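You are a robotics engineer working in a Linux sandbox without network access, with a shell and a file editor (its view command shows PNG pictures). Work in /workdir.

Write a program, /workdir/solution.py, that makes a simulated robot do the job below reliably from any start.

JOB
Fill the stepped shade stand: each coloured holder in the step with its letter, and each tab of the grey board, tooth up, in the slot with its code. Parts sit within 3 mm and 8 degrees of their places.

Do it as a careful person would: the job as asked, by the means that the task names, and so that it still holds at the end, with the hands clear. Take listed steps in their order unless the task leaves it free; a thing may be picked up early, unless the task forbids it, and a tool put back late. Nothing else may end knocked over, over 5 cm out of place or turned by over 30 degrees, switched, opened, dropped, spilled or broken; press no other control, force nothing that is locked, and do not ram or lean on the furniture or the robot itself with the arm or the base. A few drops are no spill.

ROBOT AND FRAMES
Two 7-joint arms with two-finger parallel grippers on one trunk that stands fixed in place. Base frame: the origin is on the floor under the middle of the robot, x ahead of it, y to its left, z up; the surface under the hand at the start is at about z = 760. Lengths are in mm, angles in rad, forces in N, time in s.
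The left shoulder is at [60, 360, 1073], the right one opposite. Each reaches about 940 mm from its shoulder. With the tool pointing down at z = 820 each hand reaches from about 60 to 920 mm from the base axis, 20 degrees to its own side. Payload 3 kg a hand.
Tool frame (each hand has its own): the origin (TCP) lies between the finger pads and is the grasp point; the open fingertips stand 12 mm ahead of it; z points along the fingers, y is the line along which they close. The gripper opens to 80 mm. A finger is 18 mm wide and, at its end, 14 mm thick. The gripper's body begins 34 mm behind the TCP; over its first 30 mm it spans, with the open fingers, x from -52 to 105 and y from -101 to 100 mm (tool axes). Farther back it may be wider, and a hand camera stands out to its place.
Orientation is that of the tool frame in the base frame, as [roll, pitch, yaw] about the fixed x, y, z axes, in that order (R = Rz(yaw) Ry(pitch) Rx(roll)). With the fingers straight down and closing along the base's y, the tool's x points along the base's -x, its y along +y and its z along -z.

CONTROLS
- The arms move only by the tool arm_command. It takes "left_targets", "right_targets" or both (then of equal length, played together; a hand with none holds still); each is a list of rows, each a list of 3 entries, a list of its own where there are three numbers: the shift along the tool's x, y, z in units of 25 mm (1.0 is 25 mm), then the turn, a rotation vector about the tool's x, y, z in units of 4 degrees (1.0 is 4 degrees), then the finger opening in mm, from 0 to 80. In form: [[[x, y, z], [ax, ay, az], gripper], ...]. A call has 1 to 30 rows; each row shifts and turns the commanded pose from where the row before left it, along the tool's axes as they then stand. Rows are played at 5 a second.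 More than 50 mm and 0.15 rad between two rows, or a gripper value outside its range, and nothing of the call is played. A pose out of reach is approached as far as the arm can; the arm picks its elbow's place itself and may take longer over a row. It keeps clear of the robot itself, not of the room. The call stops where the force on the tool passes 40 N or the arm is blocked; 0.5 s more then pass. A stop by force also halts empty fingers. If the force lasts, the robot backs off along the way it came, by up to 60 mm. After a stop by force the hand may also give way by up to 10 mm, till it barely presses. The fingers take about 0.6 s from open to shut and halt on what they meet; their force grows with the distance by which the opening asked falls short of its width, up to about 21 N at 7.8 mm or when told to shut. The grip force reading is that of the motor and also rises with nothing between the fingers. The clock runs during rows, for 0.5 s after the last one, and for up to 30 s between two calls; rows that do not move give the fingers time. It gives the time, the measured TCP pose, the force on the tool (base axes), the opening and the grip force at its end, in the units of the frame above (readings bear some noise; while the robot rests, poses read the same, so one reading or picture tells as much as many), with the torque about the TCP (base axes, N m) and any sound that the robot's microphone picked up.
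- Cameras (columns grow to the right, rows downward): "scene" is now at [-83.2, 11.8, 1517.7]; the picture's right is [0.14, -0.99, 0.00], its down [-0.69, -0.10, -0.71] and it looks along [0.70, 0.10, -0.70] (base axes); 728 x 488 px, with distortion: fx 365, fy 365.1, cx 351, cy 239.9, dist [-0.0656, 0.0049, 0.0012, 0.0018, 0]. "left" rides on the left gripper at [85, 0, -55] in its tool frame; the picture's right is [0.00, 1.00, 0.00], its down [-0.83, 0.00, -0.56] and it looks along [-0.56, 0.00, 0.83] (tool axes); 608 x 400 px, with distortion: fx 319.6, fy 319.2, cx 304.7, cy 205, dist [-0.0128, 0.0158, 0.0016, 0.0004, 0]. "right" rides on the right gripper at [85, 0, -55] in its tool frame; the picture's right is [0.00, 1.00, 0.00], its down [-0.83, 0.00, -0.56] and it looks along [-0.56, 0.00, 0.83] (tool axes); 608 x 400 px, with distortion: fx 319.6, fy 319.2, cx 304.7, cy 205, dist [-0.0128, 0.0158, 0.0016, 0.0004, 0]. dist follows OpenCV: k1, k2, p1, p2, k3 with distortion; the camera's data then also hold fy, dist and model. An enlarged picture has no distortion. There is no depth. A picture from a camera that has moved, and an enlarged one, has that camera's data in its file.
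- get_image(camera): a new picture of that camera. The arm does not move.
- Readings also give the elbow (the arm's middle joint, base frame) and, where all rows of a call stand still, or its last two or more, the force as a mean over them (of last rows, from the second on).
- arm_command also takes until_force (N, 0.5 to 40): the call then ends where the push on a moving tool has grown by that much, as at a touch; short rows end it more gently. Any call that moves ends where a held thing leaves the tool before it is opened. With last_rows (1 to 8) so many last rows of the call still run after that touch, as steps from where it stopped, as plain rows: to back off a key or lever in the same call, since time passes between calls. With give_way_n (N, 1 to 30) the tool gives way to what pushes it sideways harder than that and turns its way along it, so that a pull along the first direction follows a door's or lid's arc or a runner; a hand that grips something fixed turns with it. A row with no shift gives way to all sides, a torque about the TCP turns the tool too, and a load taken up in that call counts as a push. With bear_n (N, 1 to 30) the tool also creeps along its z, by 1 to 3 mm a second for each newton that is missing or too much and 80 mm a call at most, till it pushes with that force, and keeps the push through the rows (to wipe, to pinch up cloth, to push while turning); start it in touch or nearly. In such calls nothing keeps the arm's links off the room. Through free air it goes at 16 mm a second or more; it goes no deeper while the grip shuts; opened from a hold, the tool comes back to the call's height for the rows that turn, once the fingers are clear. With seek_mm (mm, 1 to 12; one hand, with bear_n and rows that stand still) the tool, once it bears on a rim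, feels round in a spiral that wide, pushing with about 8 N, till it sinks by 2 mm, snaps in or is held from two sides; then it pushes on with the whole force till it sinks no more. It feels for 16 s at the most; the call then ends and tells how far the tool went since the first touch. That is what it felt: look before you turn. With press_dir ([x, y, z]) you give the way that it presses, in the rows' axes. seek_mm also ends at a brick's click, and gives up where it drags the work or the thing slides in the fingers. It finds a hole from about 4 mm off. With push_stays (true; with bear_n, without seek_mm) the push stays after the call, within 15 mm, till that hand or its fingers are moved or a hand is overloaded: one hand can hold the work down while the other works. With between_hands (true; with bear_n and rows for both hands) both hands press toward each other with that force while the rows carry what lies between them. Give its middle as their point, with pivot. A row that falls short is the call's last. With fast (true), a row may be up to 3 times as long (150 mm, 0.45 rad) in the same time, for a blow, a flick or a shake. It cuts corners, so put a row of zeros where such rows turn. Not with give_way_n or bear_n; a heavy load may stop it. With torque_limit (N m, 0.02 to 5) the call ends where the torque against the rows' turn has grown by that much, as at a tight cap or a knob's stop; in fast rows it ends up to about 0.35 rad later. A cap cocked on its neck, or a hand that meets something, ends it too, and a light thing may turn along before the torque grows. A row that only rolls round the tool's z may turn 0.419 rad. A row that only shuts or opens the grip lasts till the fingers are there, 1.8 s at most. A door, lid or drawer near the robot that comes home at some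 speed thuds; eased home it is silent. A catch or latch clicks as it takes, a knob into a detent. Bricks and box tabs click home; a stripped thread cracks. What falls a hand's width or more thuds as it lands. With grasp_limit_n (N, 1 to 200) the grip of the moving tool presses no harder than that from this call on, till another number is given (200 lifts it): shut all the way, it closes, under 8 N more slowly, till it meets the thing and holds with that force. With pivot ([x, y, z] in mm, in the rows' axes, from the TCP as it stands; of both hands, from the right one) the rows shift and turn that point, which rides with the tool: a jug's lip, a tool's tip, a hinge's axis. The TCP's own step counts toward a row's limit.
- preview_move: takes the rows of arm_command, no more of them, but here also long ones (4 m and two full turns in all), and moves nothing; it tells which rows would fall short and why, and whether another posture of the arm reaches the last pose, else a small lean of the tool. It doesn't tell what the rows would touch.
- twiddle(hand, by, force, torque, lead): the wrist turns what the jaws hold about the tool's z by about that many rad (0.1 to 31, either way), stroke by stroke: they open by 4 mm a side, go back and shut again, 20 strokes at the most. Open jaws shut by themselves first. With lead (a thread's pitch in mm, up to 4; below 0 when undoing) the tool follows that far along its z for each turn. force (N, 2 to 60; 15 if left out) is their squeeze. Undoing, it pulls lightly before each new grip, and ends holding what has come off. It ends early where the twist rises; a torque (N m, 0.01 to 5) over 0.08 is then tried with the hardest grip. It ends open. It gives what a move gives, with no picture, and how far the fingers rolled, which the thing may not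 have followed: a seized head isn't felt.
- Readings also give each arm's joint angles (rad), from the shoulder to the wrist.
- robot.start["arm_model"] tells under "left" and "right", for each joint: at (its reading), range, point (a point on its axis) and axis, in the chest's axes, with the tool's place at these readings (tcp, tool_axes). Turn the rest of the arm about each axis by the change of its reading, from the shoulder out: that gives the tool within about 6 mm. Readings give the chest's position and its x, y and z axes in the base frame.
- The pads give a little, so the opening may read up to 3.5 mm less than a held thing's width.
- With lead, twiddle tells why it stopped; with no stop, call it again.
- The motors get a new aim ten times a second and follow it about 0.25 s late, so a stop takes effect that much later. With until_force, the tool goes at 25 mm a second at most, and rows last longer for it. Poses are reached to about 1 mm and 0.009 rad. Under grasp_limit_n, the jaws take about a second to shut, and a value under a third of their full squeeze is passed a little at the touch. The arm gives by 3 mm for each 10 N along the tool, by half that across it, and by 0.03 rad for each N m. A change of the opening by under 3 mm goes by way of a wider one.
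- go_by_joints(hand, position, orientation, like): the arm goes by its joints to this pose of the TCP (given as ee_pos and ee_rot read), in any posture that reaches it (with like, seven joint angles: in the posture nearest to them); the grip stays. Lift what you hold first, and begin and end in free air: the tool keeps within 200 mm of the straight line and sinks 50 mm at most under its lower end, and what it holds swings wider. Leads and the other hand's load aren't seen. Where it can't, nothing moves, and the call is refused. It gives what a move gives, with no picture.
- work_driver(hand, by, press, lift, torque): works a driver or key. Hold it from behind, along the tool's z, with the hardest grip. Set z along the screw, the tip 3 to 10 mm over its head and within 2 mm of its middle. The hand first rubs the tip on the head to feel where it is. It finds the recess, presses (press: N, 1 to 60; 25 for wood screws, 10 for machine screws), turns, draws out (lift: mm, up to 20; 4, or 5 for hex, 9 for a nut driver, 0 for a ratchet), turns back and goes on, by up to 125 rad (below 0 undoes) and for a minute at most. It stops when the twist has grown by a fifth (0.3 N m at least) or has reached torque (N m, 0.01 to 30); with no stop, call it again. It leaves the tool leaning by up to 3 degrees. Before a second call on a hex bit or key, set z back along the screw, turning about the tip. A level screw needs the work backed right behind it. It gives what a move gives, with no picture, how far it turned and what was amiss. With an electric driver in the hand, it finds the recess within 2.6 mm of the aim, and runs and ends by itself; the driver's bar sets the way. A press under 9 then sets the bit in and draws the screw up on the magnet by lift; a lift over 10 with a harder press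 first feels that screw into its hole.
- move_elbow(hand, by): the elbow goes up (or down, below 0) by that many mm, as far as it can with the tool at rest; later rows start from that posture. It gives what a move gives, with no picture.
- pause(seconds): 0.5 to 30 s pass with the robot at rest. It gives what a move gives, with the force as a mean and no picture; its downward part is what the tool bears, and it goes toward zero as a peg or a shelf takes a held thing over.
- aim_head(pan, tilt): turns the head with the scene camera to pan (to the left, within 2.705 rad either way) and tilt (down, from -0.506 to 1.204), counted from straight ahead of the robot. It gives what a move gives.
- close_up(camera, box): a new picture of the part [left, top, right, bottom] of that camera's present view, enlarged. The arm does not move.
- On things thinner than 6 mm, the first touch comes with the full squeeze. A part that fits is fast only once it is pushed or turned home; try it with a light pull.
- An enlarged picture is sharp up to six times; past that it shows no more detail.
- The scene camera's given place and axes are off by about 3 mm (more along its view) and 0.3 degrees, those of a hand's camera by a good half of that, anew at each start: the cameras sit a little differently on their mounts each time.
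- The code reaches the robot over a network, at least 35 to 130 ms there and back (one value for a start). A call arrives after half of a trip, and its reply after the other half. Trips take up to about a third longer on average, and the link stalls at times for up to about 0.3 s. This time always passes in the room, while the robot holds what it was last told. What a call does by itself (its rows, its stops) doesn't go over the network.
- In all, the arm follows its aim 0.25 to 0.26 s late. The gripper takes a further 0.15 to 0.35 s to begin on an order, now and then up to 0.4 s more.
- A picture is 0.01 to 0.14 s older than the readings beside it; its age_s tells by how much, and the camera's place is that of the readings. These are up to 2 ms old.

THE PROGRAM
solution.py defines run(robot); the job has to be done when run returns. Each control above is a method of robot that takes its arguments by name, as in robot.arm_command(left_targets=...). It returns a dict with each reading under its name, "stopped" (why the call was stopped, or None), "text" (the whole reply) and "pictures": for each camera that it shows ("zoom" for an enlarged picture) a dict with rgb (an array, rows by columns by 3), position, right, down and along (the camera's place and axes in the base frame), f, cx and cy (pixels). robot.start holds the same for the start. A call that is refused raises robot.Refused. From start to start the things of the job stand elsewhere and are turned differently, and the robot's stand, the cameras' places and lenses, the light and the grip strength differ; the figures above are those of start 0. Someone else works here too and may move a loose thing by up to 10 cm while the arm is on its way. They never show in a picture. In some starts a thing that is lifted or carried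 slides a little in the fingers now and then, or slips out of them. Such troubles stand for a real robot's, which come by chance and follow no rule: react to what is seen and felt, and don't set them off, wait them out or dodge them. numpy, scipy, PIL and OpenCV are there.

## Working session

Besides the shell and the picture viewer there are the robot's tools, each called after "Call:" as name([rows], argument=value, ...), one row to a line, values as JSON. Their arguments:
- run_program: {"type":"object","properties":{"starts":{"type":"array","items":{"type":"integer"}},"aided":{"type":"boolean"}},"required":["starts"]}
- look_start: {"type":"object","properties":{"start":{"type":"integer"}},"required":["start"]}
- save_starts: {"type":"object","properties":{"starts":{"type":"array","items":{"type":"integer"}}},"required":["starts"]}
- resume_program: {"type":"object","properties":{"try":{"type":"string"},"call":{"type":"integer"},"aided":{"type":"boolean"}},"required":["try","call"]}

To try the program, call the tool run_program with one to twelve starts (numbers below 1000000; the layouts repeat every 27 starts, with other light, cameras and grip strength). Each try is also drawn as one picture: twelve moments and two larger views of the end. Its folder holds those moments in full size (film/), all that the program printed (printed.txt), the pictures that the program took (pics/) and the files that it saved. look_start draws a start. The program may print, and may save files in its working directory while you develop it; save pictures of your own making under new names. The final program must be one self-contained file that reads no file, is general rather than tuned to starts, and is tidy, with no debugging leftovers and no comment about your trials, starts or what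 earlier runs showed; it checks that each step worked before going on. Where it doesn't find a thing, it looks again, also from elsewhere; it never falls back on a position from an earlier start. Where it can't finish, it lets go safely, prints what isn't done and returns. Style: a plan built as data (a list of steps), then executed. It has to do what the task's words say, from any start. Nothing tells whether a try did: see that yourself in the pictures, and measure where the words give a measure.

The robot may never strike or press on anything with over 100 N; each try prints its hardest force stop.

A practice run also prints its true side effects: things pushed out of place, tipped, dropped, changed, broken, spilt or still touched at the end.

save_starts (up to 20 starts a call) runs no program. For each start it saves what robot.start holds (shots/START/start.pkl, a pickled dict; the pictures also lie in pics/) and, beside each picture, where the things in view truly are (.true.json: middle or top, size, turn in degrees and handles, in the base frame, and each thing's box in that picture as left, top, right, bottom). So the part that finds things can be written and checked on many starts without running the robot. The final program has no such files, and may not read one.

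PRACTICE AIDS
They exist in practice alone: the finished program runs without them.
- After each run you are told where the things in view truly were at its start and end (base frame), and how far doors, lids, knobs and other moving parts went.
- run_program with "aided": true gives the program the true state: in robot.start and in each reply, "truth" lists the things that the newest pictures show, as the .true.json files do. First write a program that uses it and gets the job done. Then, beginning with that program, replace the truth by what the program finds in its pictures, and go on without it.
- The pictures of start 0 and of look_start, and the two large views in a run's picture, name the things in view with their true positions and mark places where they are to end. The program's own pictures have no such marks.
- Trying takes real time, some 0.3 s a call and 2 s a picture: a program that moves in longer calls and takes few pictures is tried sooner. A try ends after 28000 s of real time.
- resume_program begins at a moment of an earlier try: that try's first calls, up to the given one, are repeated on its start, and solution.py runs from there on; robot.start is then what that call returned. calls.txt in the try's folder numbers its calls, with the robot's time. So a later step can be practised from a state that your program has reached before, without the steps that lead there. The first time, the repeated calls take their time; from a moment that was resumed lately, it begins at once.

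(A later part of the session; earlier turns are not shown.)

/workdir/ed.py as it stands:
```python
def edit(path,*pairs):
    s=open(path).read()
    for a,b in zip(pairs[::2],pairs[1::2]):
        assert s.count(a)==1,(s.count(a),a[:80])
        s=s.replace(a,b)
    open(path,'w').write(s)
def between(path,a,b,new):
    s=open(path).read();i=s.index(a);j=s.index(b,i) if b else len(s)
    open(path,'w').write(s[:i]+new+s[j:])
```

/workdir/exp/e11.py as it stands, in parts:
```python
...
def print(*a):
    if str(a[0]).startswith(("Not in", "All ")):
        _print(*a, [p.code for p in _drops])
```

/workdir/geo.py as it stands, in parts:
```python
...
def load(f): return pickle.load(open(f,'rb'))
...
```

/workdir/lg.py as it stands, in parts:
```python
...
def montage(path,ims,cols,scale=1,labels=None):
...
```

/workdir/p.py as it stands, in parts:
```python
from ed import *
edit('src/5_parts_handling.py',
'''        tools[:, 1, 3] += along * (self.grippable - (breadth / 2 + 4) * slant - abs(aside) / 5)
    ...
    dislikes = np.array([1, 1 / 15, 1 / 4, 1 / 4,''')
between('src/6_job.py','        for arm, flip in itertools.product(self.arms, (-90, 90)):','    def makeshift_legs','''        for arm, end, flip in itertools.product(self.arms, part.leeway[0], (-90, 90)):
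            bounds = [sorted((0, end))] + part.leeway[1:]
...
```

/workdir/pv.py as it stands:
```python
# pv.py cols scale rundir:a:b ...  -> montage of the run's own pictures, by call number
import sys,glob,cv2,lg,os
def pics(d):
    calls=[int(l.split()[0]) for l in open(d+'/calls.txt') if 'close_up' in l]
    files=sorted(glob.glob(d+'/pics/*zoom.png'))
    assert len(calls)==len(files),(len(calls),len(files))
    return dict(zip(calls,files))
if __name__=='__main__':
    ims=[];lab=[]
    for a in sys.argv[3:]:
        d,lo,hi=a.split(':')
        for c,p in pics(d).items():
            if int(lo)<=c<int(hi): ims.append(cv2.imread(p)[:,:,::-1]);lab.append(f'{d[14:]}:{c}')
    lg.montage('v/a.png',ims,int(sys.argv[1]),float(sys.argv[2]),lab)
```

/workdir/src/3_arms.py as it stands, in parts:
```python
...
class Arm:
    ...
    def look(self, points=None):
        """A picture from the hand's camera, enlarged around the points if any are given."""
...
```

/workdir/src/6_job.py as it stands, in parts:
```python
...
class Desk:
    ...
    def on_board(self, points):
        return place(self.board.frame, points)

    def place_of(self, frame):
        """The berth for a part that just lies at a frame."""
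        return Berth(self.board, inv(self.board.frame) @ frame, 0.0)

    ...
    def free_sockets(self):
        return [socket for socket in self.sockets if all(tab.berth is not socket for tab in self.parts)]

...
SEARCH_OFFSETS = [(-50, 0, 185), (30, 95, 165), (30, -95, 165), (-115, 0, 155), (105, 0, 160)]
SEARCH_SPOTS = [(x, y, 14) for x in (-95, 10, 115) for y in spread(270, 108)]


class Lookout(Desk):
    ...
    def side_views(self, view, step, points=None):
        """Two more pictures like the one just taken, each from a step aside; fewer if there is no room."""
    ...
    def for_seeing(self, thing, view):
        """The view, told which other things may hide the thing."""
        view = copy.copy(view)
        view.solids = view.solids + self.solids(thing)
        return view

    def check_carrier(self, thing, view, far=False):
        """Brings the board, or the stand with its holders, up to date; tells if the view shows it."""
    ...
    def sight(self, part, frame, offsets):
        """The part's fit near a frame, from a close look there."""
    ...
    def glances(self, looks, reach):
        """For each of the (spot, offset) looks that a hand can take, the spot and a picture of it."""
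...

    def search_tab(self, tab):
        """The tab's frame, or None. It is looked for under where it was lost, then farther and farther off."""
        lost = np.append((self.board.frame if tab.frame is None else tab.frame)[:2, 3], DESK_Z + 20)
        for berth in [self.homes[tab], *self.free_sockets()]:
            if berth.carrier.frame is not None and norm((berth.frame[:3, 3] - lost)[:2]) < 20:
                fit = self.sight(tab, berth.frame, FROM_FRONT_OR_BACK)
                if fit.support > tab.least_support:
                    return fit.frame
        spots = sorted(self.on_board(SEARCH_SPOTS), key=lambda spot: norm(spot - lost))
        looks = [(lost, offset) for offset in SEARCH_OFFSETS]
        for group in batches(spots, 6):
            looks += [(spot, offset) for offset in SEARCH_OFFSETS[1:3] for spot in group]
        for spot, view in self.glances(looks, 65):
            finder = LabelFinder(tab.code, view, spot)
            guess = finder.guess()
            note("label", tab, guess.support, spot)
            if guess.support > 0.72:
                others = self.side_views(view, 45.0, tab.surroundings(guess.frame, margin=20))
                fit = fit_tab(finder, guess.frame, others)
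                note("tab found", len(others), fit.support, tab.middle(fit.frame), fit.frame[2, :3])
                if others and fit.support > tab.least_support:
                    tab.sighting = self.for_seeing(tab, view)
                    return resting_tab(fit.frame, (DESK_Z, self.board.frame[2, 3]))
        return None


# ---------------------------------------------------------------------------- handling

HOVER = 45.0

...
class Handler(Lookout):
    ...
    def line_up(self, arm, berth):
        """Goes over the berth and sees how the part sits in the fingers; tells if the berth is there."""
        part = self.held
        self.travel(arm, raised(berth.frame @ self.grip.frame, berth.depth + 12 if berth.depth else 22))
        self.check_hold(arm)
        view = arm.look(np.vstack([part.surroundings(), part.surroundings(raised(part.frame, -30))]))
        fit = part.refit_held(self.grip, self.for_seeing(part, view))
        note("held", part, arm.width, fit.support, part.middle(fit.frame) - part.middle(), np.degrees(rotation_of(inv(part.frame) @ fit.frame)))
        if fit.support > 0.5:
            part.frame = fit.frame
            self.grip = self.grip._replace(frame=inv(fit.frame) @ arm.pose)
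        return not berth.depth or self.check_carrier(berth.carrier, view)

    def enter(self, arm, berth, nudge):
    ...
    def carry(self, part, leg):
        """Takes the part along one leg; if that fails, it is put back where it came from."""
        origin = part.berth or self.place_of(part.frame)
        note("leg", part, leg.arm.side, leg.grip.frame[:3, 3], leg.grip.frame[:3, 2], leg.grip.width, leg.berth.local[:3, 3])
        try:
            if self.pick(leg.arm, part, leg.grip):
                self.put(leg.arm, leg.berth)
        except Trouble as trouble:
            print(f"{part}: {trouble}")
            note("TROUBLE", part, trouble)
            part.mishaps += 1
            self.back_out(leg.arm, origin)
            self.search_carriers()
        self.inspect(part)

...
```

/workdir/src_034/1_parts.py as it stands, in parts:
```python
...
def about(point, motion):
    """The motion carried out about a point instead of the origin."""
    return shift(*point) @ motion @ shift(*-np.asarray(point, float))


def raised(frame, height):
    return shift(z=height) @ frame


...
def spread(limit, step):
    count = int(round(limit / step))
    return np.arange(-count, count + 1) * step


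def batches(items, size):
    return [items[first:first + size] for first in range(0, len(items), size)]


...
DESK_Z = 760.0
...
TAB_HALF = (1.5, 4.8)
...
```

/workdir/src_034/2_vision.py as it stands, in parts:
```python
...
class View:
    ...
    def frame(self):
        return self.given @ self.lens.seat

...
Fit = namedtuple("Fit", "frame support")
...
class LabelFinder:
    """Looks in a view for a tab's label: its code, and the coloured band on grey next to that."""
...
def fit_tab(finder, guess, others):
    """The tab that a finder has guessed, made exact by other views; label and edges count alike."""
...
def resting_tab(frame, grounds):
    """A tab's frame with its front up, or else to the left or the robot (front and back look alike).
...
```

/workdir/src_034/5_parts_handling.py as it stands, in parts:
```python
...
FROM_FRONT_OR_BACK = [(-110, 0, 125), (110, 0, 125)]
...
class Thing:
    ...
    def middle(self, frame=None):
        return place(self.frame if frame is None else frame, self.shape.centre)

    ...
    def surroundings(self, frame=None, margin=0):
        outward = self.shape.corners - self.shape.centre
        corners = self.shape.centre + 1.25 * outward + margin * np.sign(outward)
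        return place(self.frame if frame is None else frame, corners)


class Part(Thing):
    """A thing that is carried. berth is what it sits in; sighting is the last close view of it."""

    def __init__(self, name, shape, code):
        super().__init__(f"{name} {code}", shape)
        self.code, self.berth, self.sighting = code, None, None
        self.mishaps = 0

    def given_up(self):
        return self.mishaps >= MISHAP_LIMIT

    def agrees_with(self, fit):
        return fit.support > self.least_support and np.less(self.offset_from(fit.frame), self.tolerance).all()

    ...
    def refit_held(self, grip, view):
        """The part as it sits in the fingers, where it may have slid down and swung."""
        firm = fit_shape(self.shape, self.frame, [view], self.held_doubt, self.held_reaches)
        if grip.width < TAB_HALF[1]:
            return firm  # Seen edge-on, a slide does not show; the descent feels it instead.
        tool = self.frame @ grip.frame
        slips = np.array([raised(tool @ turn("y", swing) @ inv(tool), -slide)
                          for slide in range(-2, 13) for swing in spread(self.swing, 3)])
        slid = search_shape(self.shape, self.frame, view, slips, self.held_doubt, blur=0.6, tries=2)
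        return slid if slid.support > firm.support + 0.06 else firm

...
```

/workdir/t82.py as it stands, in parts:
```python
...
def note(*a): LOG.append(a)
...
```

```bash
cd /workdir; sed -n 681,718p runs/035_start4/notes.txt | cut -c1-150 | head -40; for s in 4 13 17 20 10 23; do echo == $s; grep -n "DROP\|TROUBLE\|tab found\|dragged\|END" runs/035_start$s/notes.txt | grep -v "on purpose" | awk '/DROP/{d=1} d' | cut -c1-130 | awk '{k=$0; sub(/^[^]]*\]/,"",k); if(k!=p)print; p=k}' | if [ $s = 4 ]; then tail -16; else head -30; fi; done
```

```text
[634 t1316.1] leg tab B1 right [-13.35, 0.0, 37.12] [0.71, 0.0, -0.71] 9.6 [6.1, 37.5, 10.0]
[636 t1322.9] hover tab B1 0.94 [-0.19, -0.87, 0.36] [-0.21, 1.07, 0.67]
[636 t1322.9] both tab B1 [636.83, 95.13, 769.61] [125.49, -1.22, -127.67]
[638 t1327.6] ground [0.66, -1.71, -2.21] [-1.1, -0.1, 1.5]
[639 t1328.8] gripped tab B1 8.7 -1.06 2.04 [0.0, 0.6, 0.0]
[639 t1328.8] way up 0 0 0 0
[643 t1337.7] held tab B1 8.7 0.87 [-0.4, 0.26, -0.08] [0.02, 0.1, -0.02]
[643 t1337.7] carrier holder B 0.84 [2.85, -0.25, 0.05] 0.69
[645 t1340.3] settled 0.94 [0.11, -0.22, -0.53]
[646 t1341.7] entered True [0.61, 0.13, 14.87] [0.0, 0.6, 0.3] 8.7
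[650 t1345.7] held tab B1 8.7 0.87 [-0.55, 0.21, -0.08] [-0.02, 0.27, -0.05]
[650 t1345.7] carrier holder B 0.88 [-0.08, -0.04, 0.05] -0.0
[654 t1350.0] settled 1.07 [0.15, 0.5, -0.18]
[655 t1351.4] entered True [0.45, -0.1, 14.62] [-0.3, -0.3, 0.8] 8.7
[658 t1353.7] held tab B1 8.7 0.77 [-0.05, 0.18, -0.05] [-0.02, -0.11, -0.06]
[658 t1353.7] carrier holder B 0.89 [0.23, -0.14, 0.06] 0.0
[660 t1356.2] settled 2.74 [-0.07, 0.17, 0.14]
[661 t1357.7] entered True [0.63, -0.93, 14.94] [0.1, -0.3, 0.7] 8.6
[664 t1359.9] held tab B1 8.6 0.88 [-0.16, 0.21, -0.01] [0.18, -0.1, 0.02]
[664 t1359.9] carrier holder B 0.88 [-0.03, 0.07, 0.03] -0.0
[666 t1362.5] settled 2.72 [-1.03, 0.47, -0.17]
[667 t1363.9] entered True [-0.53, 0.13, 14.83] [-0.7, 0.8, 0.0] 8.6
[670 t1366.2] held tab B1 8.6 0.77 [-0.56, 0.21, -0.15] [-0.11, 0.15, -0.02]
[670 t1366.2] carrier holder B 0.88 [-0.77, 0.19, -0.02] -0.0
[672 t1368.5] settled 0.97 [0.82, -0.62, -0.1]
[673 t1369.9] entered True [1.92, 0.49, 14.7] [0.1, -0.2, 0.3] 8.6
[676 t1372.1] held tab B1 8.6 0.82 [-0.57, 0.15, -0.13] [-0.24, 0.17, -0.03]
[676 t1372.1] carrier holder B 0.89 [0.11, 0.15, 0.05] -0.0
[678 t1374.6] settled 2.95 [-0.07, 1.51, 0.98]
[679 t1376.2] entered True [1.22, 1.51, 14.38] [0.9, -0.1, 0.7] 8.6
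[682 t1378.4] held tab B1 8.6 0.92 [-0.4, 0.25, -0.0] [-0.19, 0.07, 0.0]
[682 t1378.4] carrier holder B 0.82 [0.06, -0.08, 0.04] -0.0
[684 t1380.8] settled 2.98 [-0.24, -0.95, -0.14]
[685 t1382.3] entered True [0.48, -0.75, 14.76] [-0.2, -0.3, -0.6] 8.6
[686 t1383.1] watch right [723.86, 70.43, 785.08] 0.55 [696.45, 50.78, 968.13] -28.62 19.72
[689 t1388.2] carrier the stand 0.65 [-2.22, 0.03, -0.0] -0.66
[689 t1388.2] carrier the board 0.58 [0.19, -0.21, -0.01] 0.06
[691 t1394.2] TROUBLE tab B1 the right arm stopped: stopped in row 4 (right hand): the held thing left the tool; the commanded pose is now the measure
== 4
864:[879 t1802.6] tab found 2 0.33 [696.32, -72.64, 839.24] [-0.52, -0.84, 0.17]
873:[891 t1823.5] tab found 2 0.26 [720.74, -4.14, 819.24] [0.25, -0.9, -0.35]
880:[901 t1836.6] tab found 2 0.26 [762.18, 101.4, 822.9] [-0.83, -0.38, 0.41]
918:[948 t1944.7] tab found 2 0.64 [907.42, 157.46, 773.54] [-0.99, -0.12, 0.07]
926:[958 t1973.7] TROUBLE put a tab into holder B tab B1 is nowhere to be seen
943:[983 t2033.3] tab found 2 0.18 [676.34, -99.05, 778.63] [-0.3, -0.9, -0.31]
952:[1000 t2075.8] tab found 2 0.26 [709.82, -98.63, 787.24] [-0.61, 0.79, -0.07]
959:[1012 t2090.2] tab found 2 0.29 [749.44, 107.51, 804.92] [-0.78, 0.4, -0.48]
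998:[1065 t2221.4] tab found 2 0.68 [907.25, 157.27, 772.83] [-0.99, -0.08, 0.08]
1069:[1065 t2221.4] TROUBLE put a tab into holder B no hand has room to take tab B1 to its place
1081:[1068 t2241.5] TROUBLE tab B1 the left arm stopped: stopped in row 9 (left hand): the force on the tool changed by as much as
1169:[1082 t2279.6] TROUBLE put a tab into holder B no hand has room to take tab B1 to its place
1186:[1104 t2327.8] DROP tab C4 2 9 [73.61, 88.97, 92.83]
1219:[1149 t2421.3] tab found 2 0.63 [733.16, 64.5, 770.87] [-0.03, 1.0, 0.02]
1270:[1211 t2558.9] TROUBLE put a tab into holder C tab C4 is nowhere to be seen
1492:[1457 t3140.5] END cpu 836.78 wall 3443.79
== 13
154:[229 t388.2] DROP tab B3 0 6 [59.83, -142.65, 51.61]
233:[321 t594.6] TROUBLE put a tab into holder B tab B3 is nowhere to be seen
238:[330 t613.4] DROP tab B1 5 9 [39.38, -34.78, 65.27]
253:[349 t645.0] tab found 2 0.77 [736.63, 19.4, 821.27] [-0.95, -0.08, 0.3]
370:[499 t986.0] TROUBLE put a tab into holder B tab B3 is nowhere to be seen
459:[609 t1261.6] DROP tab C2 4 7 [64.98, -19.94, 78.31]
472:[626 t1286.3] tab found 2 0.55 [762.17, 73.23, 824.89] [-1.0, -0.01, 0.04]
479:[639 t1313.2] tab found 2 0.79 [761.69, 73.31, 824.32] [-1.0, -0.03, 0.03]
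645:[822 t1722.5] END cpu 245.9 wall 1778.99
== 17
159:[245 t412.5] DROP tab A2 5 9 [16.03, 44.18, 89.03]
172:[262 t438.4] tab found 2 0.22 [746.74, 129.74, 792.13] [-0.57, 0.59, -0.57]
179:[275 t464.3] tab found 2 0.66 [747.81, 137.05, 805.62] [-0.09, -0.0, 1.0]
240:[354 t634.9] TROUBLE put a tab into holder A tab A2 is nowhere to be seen
256:[381 t671.4] tab found 2 0.55 [755.94, 136.5, 804.51] [-0.29, 0.0, 0.96]
326:[461 t861.4] TROUBLE put a tab into holder A tab A2 is nowhere to be seen
331:[469 t873.0] tab found 2 0.57 [756.24, 136.78, 803.68] [-0.31, -0.04, 0.95]
401:[551 t1070.4] TROUBLE put a tab into holder A tab A2 is nowhere to be seen
545:[711 t1335.5] END cpu 196.47 wall 1417.11
== 20
149:[224 t385.2] DROP tab A2 2 9 [51.04, 142.27, 73.93]
175:[258 t446.9] tab found 2 0.51 [754.71, 29.9, 770.5] [-0.1, 1.0, -0.01]
234:[330 t619.9] TROUBLE put a tab into holder A tab A2 is nowhere to be seen
255:[359 t685.4] tab found 2 0.72 [754.89, 30.44, 771.94] [-0.02, 1.0, 0.03]
326:[379 t783.1] dragged [685.4, 30.9, 783.4] [2.9, 0.8, 2.5]
402:[476 t999.5] TROUBLE put a tab into holder A tab A2 is nowhere to be seen
534:[638 t1338.4] DROP tab B1 1 10 [8.83, -176.06, 67.98]
610:[730 t1552.6] tab found 2 0.9 [799.79, -309.37, 763.58] [-1.0, -0.02, 0.04]
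681:[730 t1552.6] TROUBLE put a tab into holder B no hand has room to take tab B1 to its place
686:[736 t1594.6] DROP tab B3 2 7 [32.84, 18.25, 100.63]
707:[761 t1644.3] tab found 2 0.59 [761.25, -39.86, 813.43] [-0.91, 0.22, -0.35]
714:[773 t1673.4] tab found 2 0.89 [761.79, -39.21, 813.13] [-1.0, 0.0, 0.01]
965:[885 t1984.9] dragged [727.2, -320.6, 778.0] [0.4, -0.5, 3.9]
997:[892 t2033.4] dragged [670.6, -325.9, 778.8] [0.2, 0.5, 2.5]
1079:[994 t2307.7] TROUBLE tab B1 tab B1 does not go in
1125:[1059 t2447.1] DROP tab C1 2 5 [61.7, 65.81, 67.91]
1142:[1083 t2494.5] tab found 2 0.75 [855.31, -106.77, 764.6] [-0.99, -0.15, -0.03]
1199:[1083 t2494.5] TROUBLE put a tab into holder C no hand has room to take tab C1 to its place
1855:[1157 t2716.4] END cpu 1121.93 wall 3356.82
== 10
93:[154 t250.4] DROP tab A4 2 7 [48.6, -113.71, 69.21]
108:[173 t282.8] tab found 2 0.79 [664.99, 21.92, 768.89] [-1.0, -0.08, 0.0]
188:[212 t394.3] tab found 2 0.88 [596.76, -25.46, 769.88] [-1.0, 0.04, 0.07]
224:[266 t479.2] DROP tab A3 2 6 [6.4, -44.43, 89.04]
235:[282 t503.6] tab found 2 0.68 [618.72, 53.6, 778.39] [-0.99, -0.15, 0.01]
240:[291 t520.1] tab found 2 0.84 [618.17, 53.68, 777.25] [-1.0, 0.03, 0.03]
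337:[420 t759.1] DROP tab B3 3 6 [48.05, -45.27, 70.92]
416:[512 t961.6] TROUBLE put a tab into holder B tab B3 is nowhere to be seen
421:[521 t980.3] DROP tab B1 0 9 [8.13, -176.46, 67.78]
464:[573 t1095.6] tab found 2 0.59 [640.5, -55.99, 770.42] [-0.69, -0.72, -0.1]
487:[602 t1155.0] tab found 2 0.53 [639.73, -53.4, 769.53] [-0.99, -0.03, -0.17]
492:[612 t1172.2] tab found 2 0.77 [640.51, -53.78, 768.57] [-1.0, -0.0, -0.1]
578:[732 t1394.5] tab found 2 0.79 [634.38, 80.5, 801.58] [-1.0, -0.04, 0.0]
594:[735 t1437.7] dragged [573.2, 44.0, 797.4] [0.2, -0.4, 0.7]
599:[744 t1449.8] tab found 2 0.9 [595.87, 98.97, 768.61] [-1.0, 0.05, 0.06]
637:[799 t1570.0] TROUBLE tab B3 tab B3 has missed its place
655:[826 t1619.8] tab found 2 0.91 [586.7, 248.96, 768.93] [-1.0, -0.01, 0.04]
790:[974 t1880.0] END cpu 377.54 wall 2154.22
== 23
196:[287 t520.9] DROP tab B2 2 7 [46.78, 44.51, 100.94]
276:[381 t745.7] TROUBLE put a tab into holder B tab B2 is nowhere to be seen
376:[509 t1053.4] tab found 2 0.78 [735.42, 57.36, 809.68] [-0.28, 0.92, -0.26]
391:[519 t1086.0] TROUBLE tab B2 tab B2 is not properly between the fingers
399:[533 t1112.5] tab found 2 0.78 [704.2, -64.16, 768.18] [-0.98, 0.17, 0.02]
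516:[645 t1347.2] END cpu 210.68 wall 1501.76
```

```bash
cd /workdir; sed -n 536,546p runs/035_start4/notes.txt | cut -c1-150; grep -B12 "B3 has missed" runs/035_start10/notes.txt | cut -c1-150;  grep -B70 "B1 does not go in" runs/035_start20/notes.txt | grep -v "held\|settled" | head -30| cut -c1-150; python3 pv.py 3 0.9 runs/035_start4:447:454 runs/035_start4:643:651 runs/035_start10:792:799 runs/035_start20:935:946
```

```text
[441 t954.2] leg tab A1 left [-13.39, 0.0, 33.21] [0.87, 0.0, -0.5] 9.6 [8.0, 142.0, 0.0]
[443 t957.8] hover tab A1 0.9 [-1.26, 0.07, 0.04] [-0.02, 0.51, -0.37]
[443 t957.8] both tab A1 [638.43, -174.94, 768.7] [123.54, 0.29, -129.89]
[445 t962.5] ground [0.99, 0.08, -1.31] [0.0, 0.2, 1.1]
[446 t963.5] gripped tab A1 8.5 -0.38 1.66 [1.1, 0.1, 2.4]
[446 t963.5] way up 0 0 0 0
[450 t972.7] held tab A1 8.5 0.89 [0.04, -0.14, -6.0] [0.2, 0.56, 0.33]
[450 t972.7] carrier the board 1.0 [0.22, 0.0, -0.0] -0.0
[452 t974.9] settled -5.0 [0.36, -0.24, -0.14]
[453 t977.3] entered False [1.02, 0.03, -5.55] [0.4, -0.7, -0.5] 8.5
[454 t978.9] TROUBLE tab A1 tab A1 has missed its place
[786 t1537.8] ground [-1.22, -1.19, -2.1] [0.4, 0.2, 0.9]
[787 t1539.0] gripped tab B3 8.4 -0.1 2.42 [-0.2, 0.5, 0.4]
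[787 t1539.0] way up 0 0 0 0
[791 t1546.8] held tab B3 8.1 0.97 [0.1, -0.01, -6.91] [0.11, -0.64, -0.39]
[791 t1546.8] carrier the board 0.0 [0.0, 0.0, 0.0] 0.0
[791 t1546.8] watch left [672.25, 220.22, 785.14] 0.14 [650.04, 220.29, 969.94] -0.01 15.06
[794 t1555.0] carrier the stand 0.83 [-0.58, -0.05, -0.0] 0.0
[794 t1555.0] carrier the board 0.77 [-0.98, 0.11, -0.01] 0.0
[796 t1564.6] held tab B3 8.1 0.97 [-0.01, 0.0, -6.12] [0.05, -0.67, -0.31]
[796 t1564.6] carrier the board 1.0 [0.32, -0.0, 0.0] 0.0
[797 t1566.0] settled -5.0 [0.54, 0.36, 0.23]
[798 t1568.4] entered False [0.06, 0.46, -4.84] [2.2, -0.5, 1.0] 8.1
[799 t1570.0] TROUBLE tab B3 tab B3 has missed its place
[908 t2061.6] watch right [688.89, -225.23, 769.35] 0.37 [686.93, -197.32, 856.26] 43.22 24.02
[910 t2064.3] inspect tab B1 0.92 [0.56, 0.78, -0.46] [-0.69, -2.3, 0.14]
[910 t2064.3] leg tab B1 right [-13.39, 0.0, 33.21] [0.87, 0.0, -0.5] 9.6 [8.0, 108.0, 0.0]
[912 t2069.0] hover tab B1 0.91 [0.28, -0.12, 0.36] [0.04, 0.23, -0.6]
[912 t2069.0] both tab B1 [689.57, -224.43, 768.62] [66.71, 67.8, -70.19]
[914 t2073.2] ground [-0.72, -1.39, -1.11] [1.0, 0.7, -0.1]
[915 t2074.2] gripped tab B1 8.4 1.79 0.44 [0.2, 0.6, -0.4]
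[915 t2074.2] way up 0 0 0 0
[919 t2081.6] carrier the board 0.0 [0.0, 0.0, 0.0] 0.0
[919 t2081.6] watch right [772.09, 20.16, 784.78] 0.84 [738.85, -7.73, 965.78] -43.38 24.22
[923 t2091.6] carrier the stand 0.8 [-0.35, 0.02, -0.0] 0.0
[923 t2091.6] carrier the board 0.7 [-1.25, -0.09, -0.02] 0.01
[926 t2102.8] carrier the board 0.0 [0.0, 0.0, 0.0] 0.0
[926 t2102.8] watch right [771.74, 20.18, 784.77] 2.03 [736.27, 19.49, 970.56] -46.18 16.78
[930 t2113.1] carrier the stand 0.82 [0.52, -0.13, 0.0] -0.04
[930 t2113.1] carrier the board 0.72 [0.5, 0.2, -0.0] -0.0
[933 t2124.5] carrier the board 0.0 [0.0, 0.0, 0.0] -0.0
[933 t2124.5] watch right [772.25, 20.05, 784.77] 0.84 [739.02, -7.85, 965.78] -43.37 24.23
[937 t2134.7] carrier the stand 0.8 [-0.06, 0.08, -0.0] -0.02
[937 t2134.7] carrier the board 0.7 [0.11, -0.18, -0.01] 0.02
[940 t2145.6] carrier the board 0.0 [0.0, 0.0, 0.0] -0.0
[940 t2145.6] watch right [772.2, 20.13, 784.77] 0.84 [738.96, -7.8, 965.77] -43.37 24.24
[943 t2154.7] carrier the stand 0.81 [-0.1, 0.1, -0.0] -0.0
[943 t2154.7] carrier the board 0.69 [-0.06, -0.07, -0.01] -0.02
[946 t2165.7] carrier the board 0.0 [0.0, 0.0, 0.0] 0.0
[946 t2165.7] watch right [772.1, 20.23, 784.77] 0.84 [738.87, -7.68, 965.77] -43.37 24.23
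[949 t2174.7] carrier the stand 0.76 [-0.11, 0.03, -0.0] 0.01
[949 t2174.7] carrier the board 0.7 [-0.2, 0.04, -0.01] 0.0
[952 t2185.9] carrier the board 1.0 [-0.02, -0.0, -0.0] -0.0
[954 t2188.7] entered True [0.01, 2.49, 11.59] [-0.8, -0.1, 0.0] 8.4
```

View /workdir/v/a.png

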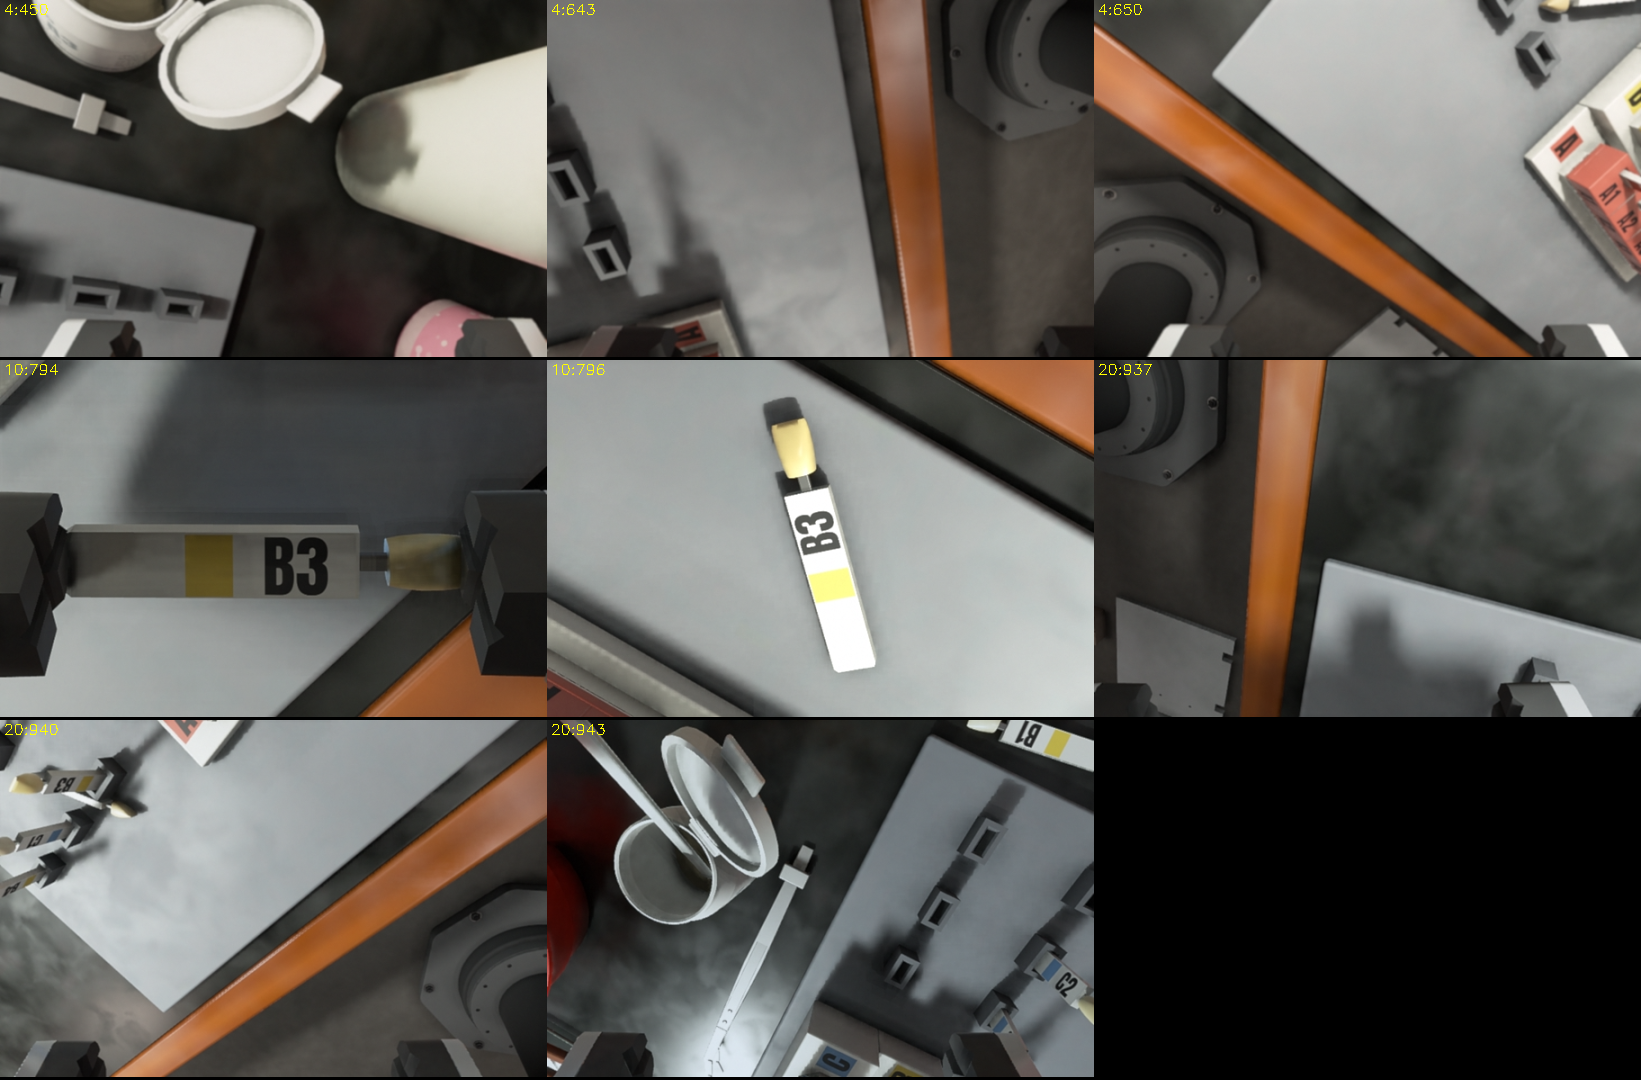

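```bash
cd /workdir; cat > lg2.py <<'EOF'
# lg2.py cols scale rundir:call,call ...
import pickle,sys,cv2,lg
def grab(d,calls):
    f=open(d+'/log.pkl','rb');out={}
    for i in range(max(calls)+1):
        n,kw,r=pickle.load(f)
        if i in calls and r.get('pictures'): out[i]=cv2.imdecode(list(r['pictures'].values())[0]['rgb'],1)
    return out
if __name__=='__main__':
    ims=[];lab=[]
    for a in sys.argv[3:]:
        d,c=a.split(':')
        for i,im in grab('runs/'+d,list(map(int,c.split(',')))).items(): ims.append(im);lab.append(f'{d[9:]}:{i}')
    lg.montage('v/a.png',ims,int(sys.argv[1]),float(sys.argv[2]),lab)
EOF
ls -la runs/035_start*/log.pkl; grep "label tab B3" runs/035_start13/notes.txt | head -42 | cut -c1-80 | awk '{printf "%s %s %s %s %s | ", $1,$6,$7,$8,""}'; python3 lg2.py 4 0.7 035_start4:450,643,1145,1147 035_start10:791,796 035_start20:919,952,254,355 035_start1:958,968 035_start17:271,377 035_start7:330
```

```text
-rw-r--r-- 1 agent agent 152440363 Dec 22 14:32 runs/035_start1/log.pkl
-rw-r--r-- 1 agent agent  92176749 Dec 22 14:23 runs/035_start10/log.pkl
-rw-r--r-- 1 agent agent  86100032 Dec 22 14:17 runs/035_start13/log.pkl
-rw-r--r-- 1 agent agent  75637198 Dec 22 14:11 runs/035_start17/log.pkl
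-rw-r--r-- 1 agent agent 117108531 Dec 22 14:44 runs/035_start20/log.pkl
-rw-r--r-- 1 agent agent  67424928 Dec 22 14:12 runs/035_start23/log.pkl
-rw-r--r-- 1 agent agent 145774182 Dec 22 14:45 runs/035_start4/log.pkl
-rw-r--r-- 1 agent agent 110544564 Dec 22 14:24 runs/035_start7/log.pkl
[240 0.47 [729.55, 47.32,  | [244 0.46 [729.55, 47.32,  | [246 0.45 [729.55, 47.32,  | [248 0.45 [729.55, 47.32,  | [251 0.46 [729.55, 47.32,  | [253 0.46 [699.72, 59.56,  | [255 0.46 [804.72, 59.54,  | [257 0.52 [699.69, -48.44,  | [259 0.48 [804.69, -48.46,  | [261 0.45 [699.74, 167.56,  | [263 0.42 [594.72, 59.59,  | [265 0.54 [699.72, 59.56,  | [267 0.47 [804.72, 59.54,  | [269 0.46 [699.69, -48.44,  | [271 0.53 [804.69, -48.46,  | [274 0.46 [699.74, 167.56,  | [278 0.43 [594.72, 59.59,  | [281 0.49 [804.74, 167.54,  | [283 0.36 [594.69, -48.41,  | [285 0.39 [594.74, 167.59,  | [287 0.47 [699.67, -156.44,  | [289 0.46 [804.67, -156.46,  | [291 0.46 [699.76, 275.56,  | [293 0.49 [804.74, 167.54,  | [295 0.43 [594.69, -48.41,  | [297 0.53 [594.74, 167.59,  | [300 0.49 [699.67, -156.44,  | [303 0.31 [804.67, -156.46,  | [306 0.45 [699.76, 275.56,  | [309 0.41 [804.76, 275.54,  | [311 0.36 [594.67, -156.41,  | [313 0.37 [594.76, 275.59,  | [315 0.34 [804.76, 275.54,  | [317 0.49 [594.67, -156.41,  | [321 0.49 [594.76, 275.59,  | [411 0.49 [689.77, 59.35,  | [413 0.47 [689.77, 59.35,  | [415 0.54 [689.77, 59.35,  | [419 0.46 [689.77, 59.35,  | [421 0.62 [689.77, 59.35,  | [424 0.56 [699.76, 59.37,  | [426 0.4 [594.76, 59.54,  | 
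```

View /workdir/v/a.png

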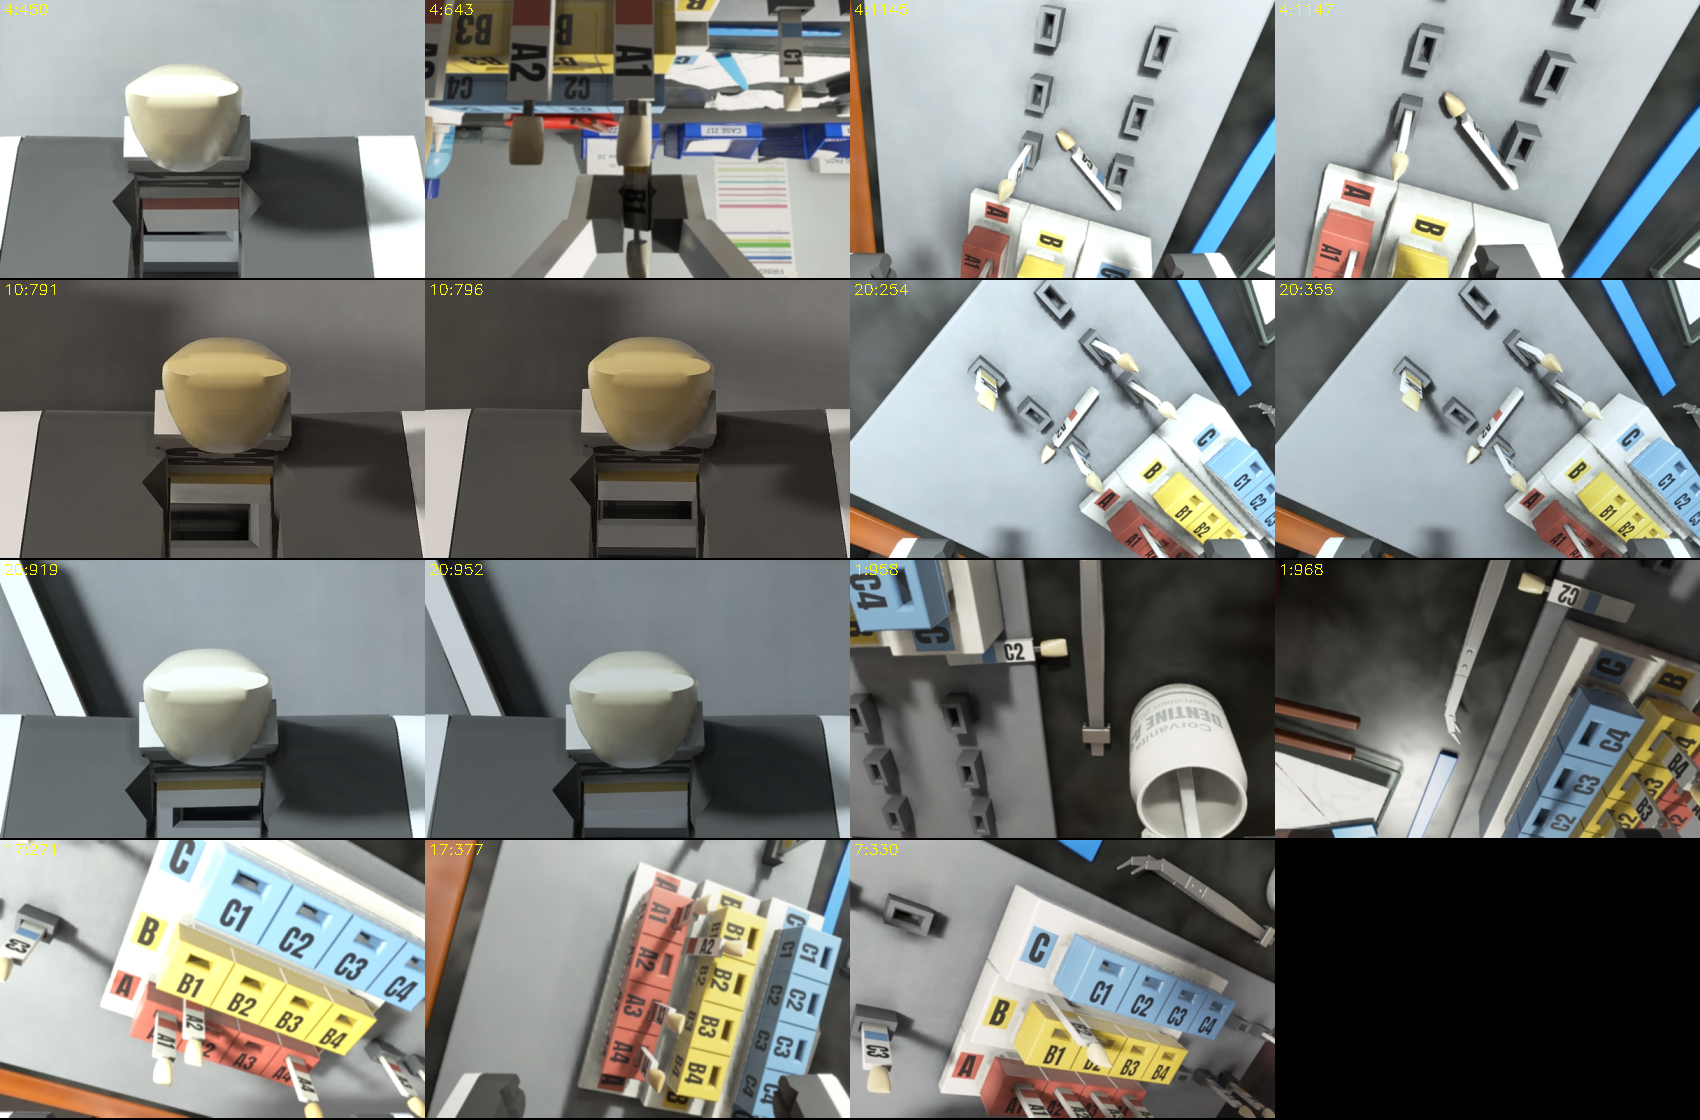

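```bash
cd /workdir; python3 - <<'EOF'
from ed import *
edit('src/5_parts_handling.py',
'''    """A thing that is carried. berth is what it sits in; sighting is the last close view of it."""
''','''    """A thing that is carried.

    berth is what it sits in, sighting the last close view of it, and trail the two ends of its last way.
    """
''',
'''        self.code, self.berth, self.sighting = code, None, None
''','''        self.code, self.berth, self.sighting, self.trail = code, None, None, None
''',
'''        if grip.width < TAB_HALF[1]:
            return firm  # Seen edge-on, a slide does not show; the descent feels it instead.
''','''        if grip.width < TAB_HALF[1] or view.steepness(self.middle()) > 0.96:
            return firm  # Seen edge-on or from the top, a slide does not show; the descent feels it instead.
''')
between('src/6_job.py','    def search_tab(self, tab):','''

# ---------------------------------------------------------------------------- handling''','''    def best_tab_fit(self, tab, looks, reach, enough):
        """The tab's best fit from the looks, which are only taken until a fit has enough support."""
        best = Fit(None, 0.0)
        for spot, view in self.glances(looks, reach):
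            finder = LabelFinder(tab.code, view, spot)
            guess = finder.guess()
            note("label", tab, guess.support, spot)
            others = guess.support > 0.72 and self.side_views(view, 45.0, tab.surroundings(guess.frame, margin=20))
            fit = fit_tab(finder, guess.frame, others) if others else best
            if fit.support > best.support:
                best, tab.sighting = fit, self.for_seeing(tab, view)
                note("tab found", reach, len(others), fit.support, tab.middle(fit.frame), fit.frame[2, :3])
            if best.support > enough:
                break
        return best

    def looks_along(self, way, first):
        """Looks at the spots of a way, then at the desk farther and farther off; first picks their sides."""
        offsets = np.roll(SEARCH_OFFSETS, -first, axis=0)
        spots = sorted(self.on_board(SEARCH_SPOTS), key=lambda spot: norm(spot - way.mean(0)))
        for group, chosen in [(way, [0, 1, 3])] + [(group, [2, 4]) for group in batches(spots, 6)]:
            for offset, spot in itertools.product(offsets[chosen], group):
                yield spot, offset

    def search_tab(self, tab):
        """The tab's frame, or None. It is looked for in the berths under its last way, then all about."""
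        start, end = tab.trail
        way = np.linspace(tab.middle(end if tab.frame is None else tab.frame), tab.middle(start), 3)
        way[:, 2] = DESK_Z + 20
        for berth in [self.homes[tab], *self.free_sockets()]:
            if berth.carrier.frame is not None and norm(way[:, :2] - berth.frame[:2, 3], axis=1).min() < 20:
                fit = self.sight(tab, berth.frame, FROM_FRONT_OR_BACK)
                if fit.support > tab.least_support:
                    return fit.frame
        looks = self.looks_along(way, tab.mishaps)
        while (fit := self.best_tab_fit(tab, looks, 65, TAB_SUSPECTED)).support > TAB_SUSPECTED:
            if fit.support < tab.least_support:
                closer = [(tab.middle(fit.frame), offset) for offset in np.multiply(SEARCH_OFFSETS, 0.85)]
                fit = self.best_tab_fit(tab, closer, 40, tab.least_support)
            if fit.support > TAB_FOUND:
                return resting_tab(fit.frame, (DESK_Z, self.board.frame[2, 3]))
        return None
''')
edit('src/6_job.py',
'''SEARCH_SPOTS = [(x, y, 14) for x in (-95, 10, 115) for y in spread(270, 108)]
''','''SEARCH_SPOTS = [(x, y, 14) for x in (-95, 10, 115) for y in spread(216, 108)]
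TAB_SUSPECTED, TAB_FOUND = 0.42, 0.56  # support for a lost tab, before and after closer looks
''',
'''        view = arm.look(np.vstack([part.surroundings(), part.surroundings(raised(part.frame, -30))]))
''','''        below = part.surroundings(raised(part.frame, -30), margin=30 * (berth in self.sockets))
        view = arm.look(np.vstack([part.surroundings(), below]))
''',
'''        return not berth.depth or self.check_carrier(berth.carrier, view)
''','''        in_view = berth.depth and view.steepness(berth.frame[:3, 3]) > 0.3
        return not in_view or self.check_carrier(berth.carrier, view)
''',
'''        origin = part.berth or self.place_of(part.frame)
''','''        origin = part.berth or self.place_of(part.frame)
        part.trail = origin.frame, leg.berth.frame
''')
EOF
sed -n 1,96p src/2_vision.py; python3 -c "print(round(2.5))"; grep -h "label tab" runs/035_start13/notes.txt | awk '{print $8}' | sort -n | uniq | sed -n '1p;$p'
```

```text
# ---------------------------------------------------------------------------- pictures

class Lens:
    """A camera's plain picture data, its true seat as seen from its given one, and its white."""

    def __init__(self, picture):
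        self.size = np.array(picture["rgb"].shape[1::-1])
        self.focal, self.middle = picture["f"], np.array([picture["cx"], picture["cy"]])
        self.seat, self.white = np.eye(4), np.ones(3)

    def box_around(self, camera, points):
        """The part of the camera's view that holds the points, in its own proportions."""
        if points is None:
            return [0, 0, *self.size.tolist()]
        local = place(inv(camera), points)
        pixels = local[:, :2] / np.maximum(local[:, 2:], 10) * self.focal + self.middle
        low, high = np.clip(pixels.min(0), 0, self.size), np.clip(pixels.max(0), 0, self.size)
        half = self.size / 2 * np.clip(((high - low + 8) / self.size).max(), 1 / 6, 1)
        middle = np.clip((low + high) / 2, half, self.size - half)
        return [int(value) for value in np.r_[middle - half, middle + half]]


def camera_frame(picture):
    return frame_of(picture["position"], [picture[k] for k in ("right", "down", "along")])


def blocked(points, eye, solids):
    """Which points are hidden from the eye by any of the (frame, boxes) solids."""
    hidden = np.zeros(len(points), bool)
    for frame, boxes in solids:
        local = place(inv(frame), points)
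        rays = place(inv(frame), eye) - local + 1e-9
        rays /= norm(rays, axis=1, keepdims=True)
        a = (boxes[:, None, 0] + 0.3 - local) / rays
        b = (boxes[:, None, 1] - 0.3 - local) / rays
        hidden |= (np.maximum(a, b).min(2) > np.maximum(np.minimum(a, b).max(2), 0.5)).any(0)
    return hidden


class View:
    """An enlarged (so undistorted) picture, with the solids that may hide things in it."""

    def __init__(self, picture, lens, given, solids=()):
        self.rgb = picture["rgb"].astype(np.float32)
        self.tone = cv2.GaussianBlur(16 * np.sqrt(self.rgb + 12), (0, 0), 0.7)
        self.given, self.lens, self.solids = given, lens, list(solids)
        self.focal, self.middle = picture["f"], np.array([picture["cx"], picture["cy"]])

    @property
    def frame(self):
        return self.given @ self.lens.seat

    @property
    def eye(self):
        return self.frame[:3, 3]

    def project(self, points):
        local = place(inv(self.frame), points)
        return local[..., :2] / np.maximum(local[..., 2:], 1) * self.focal + self.middle

    def pixels_per_mm(self, point):
        return self.focal / norm(point - self.eye)

    def inside(self, pixels, margin=4):
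        size = np.array(self.rgb.shape[1::-1])
        return ((pixels > margin) & (pixels < size - 1 - margin)).all(-1)

    def shows(self, points, solids=()):
        seen = self.inside(self.project(points))
        seen[seen] = ~blocked(points[seen], self.eye, self.solids + list(solids))
        return seen

    def covered(self):
        """Which pixels are taken up by the solids, or nearly so."""
        mask = np.zeros(self.rgb.shape[:2], np.uint8)
        for frame, boxes in self.solids:
            for box in boxes:
                corners = self.project(place(frame, corners_of(box)))
                cv2.fillConvexPoly(mask, cv2.convexHull(np.int32(corners)), 1)
        return cv2.dilate(mask, np.ones((19, 19))) > 0

    def read(self, points, image=None):
        """The image values at a two-dimensional array of points."""
        return sample(self.rgb if image is None else image, self.project(points))

    def edge_points(self, shape, frame):
        """The shape's visible edge points, their pixels and the edges' directions there."""
        points = place(frame, shape.points)
        pixels = self.project(points)
        along = self.project(points + shape.tangents @ frame[:3, :3].T) - pixels
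        length = norm(along, axis=1)
        seen = self.shows(points, [(frame, shape.boxes)])
        seen &= length > 0.25 * self.pixels_per_mm(frame[:3, 3])
        return points[seen], pixels[seen], along[seen] / length[seen, None]


2
-156.8,
275.59,
```

```bash
cd /workdir; python3 - <<'EOF'
from ed import *
edit('src/2_vision.py',
'''    def inside(self, pixels, margin=4):''','''    def steepness(self, point):
        """1 for a point that is seen from straight above, 0 for one seen from the side."""
        return (self.eye - point)[2] / norm(self.eye - point)

    def inside(self, pixels, margin=4):''')
edit('src/6_job.py','view.steepness(berth.frame[:3, 3]) > 0.3','view.steepness(berth.frame[:3, 3]) > 0.4')
EOF
python3 --version; grep -n "put a tab into holder A no hand" -B3 runs/035_start4/notes.txt | head -8 | cut -c1-150; sed -n 712,720p runs/035_start4/notes.txt | cut -c1-170; grep -h "END" runs/034*/notes.txt; for d in runs/035*; do grep -A40 "STEP free the tabs" $d/notes.txt | awk '/STEP put/{exit} /leg tab/{printf "%s ", $5}'; echo; done
```

```text
Python 3.13.15
342-[266 t524.8] makeshift tab A1 left -90 57.71 [0.19, -0.47, 2.88, -0.16, -11.99, -0.37]
343-[266 t524.8] makeshift tab A1 right 90 62.99 [0.3, 1.49, 2.58, -2.43, 9.88, -0.2]
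344-[266 t524.8] makeshift tab A1 right 90 63.51 [0.44, 1.15, 2.63, -2.3, 14.02, 0.42]
345:[266 t524.8] TROUBLE put a tab into holder A no hand has room to take tab A1 to its place
[682 t1378.4] carrier holder B 0.82 [0.06, -0.08, 0.04] -0.0
[684 t1380.8] settled 2.98 [-0.24, -0.95, -0.14]
[685 t1382.3] entered True [0.48, -0.75, 14.76] [-0.2, -0.3, -0.6] 8.6
[686 t1383.1] watch right [723.86, 70.43, 785.08] 0.55 [696.45, 50.78, 968.13] -28.62 19.72
[689 t1388.2] carrier the stand 0.65 [-2.22, 0.03, -0.0] -0.66
[689 t1388.2] carrier the board 0.58 [0.19, -0.21, -0.01] 0.06
[691 t1394.2] TROUBLE tab B1 the right arm stopped: stopped in row 4 (right hand): the held thing left the tool; the commanded pose is now the measured one
[693 t1396.8] watch right [721.65, 70.46, 785.08] 1.38 [667.4, 70.48, 979.62] -0.0 7.31
[695 t1399.2] carrier the stand 0.57 [-0.16, 0.24, -0.0] 0.27
[383 t751.1] END cpu 164.18 wall 848.29
[395 t747.6] END cpu 163.95 wall 813.99
[344 t567.6] END cpu 66.75 wall 624.53
[370 t598.4] END cpu 73.37 wall 652.29
[589 t1407.0] END cpu 497.11 wall 1537.78
[355 t577.7] END cpu 66.96 wall 633.25
[377 t647.7] END cpu 76.9 wall 646.57
[345 t572.5] END cpu 68.21 wall 601.25
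[361 t632.5] END cpu 67.79 wall 646.55
[345 t580.5] END cpu 68.87 wall 607.18


C1 
C1 
B3 C1 C3 
C1 
B3 C1 C4 
C1 
```

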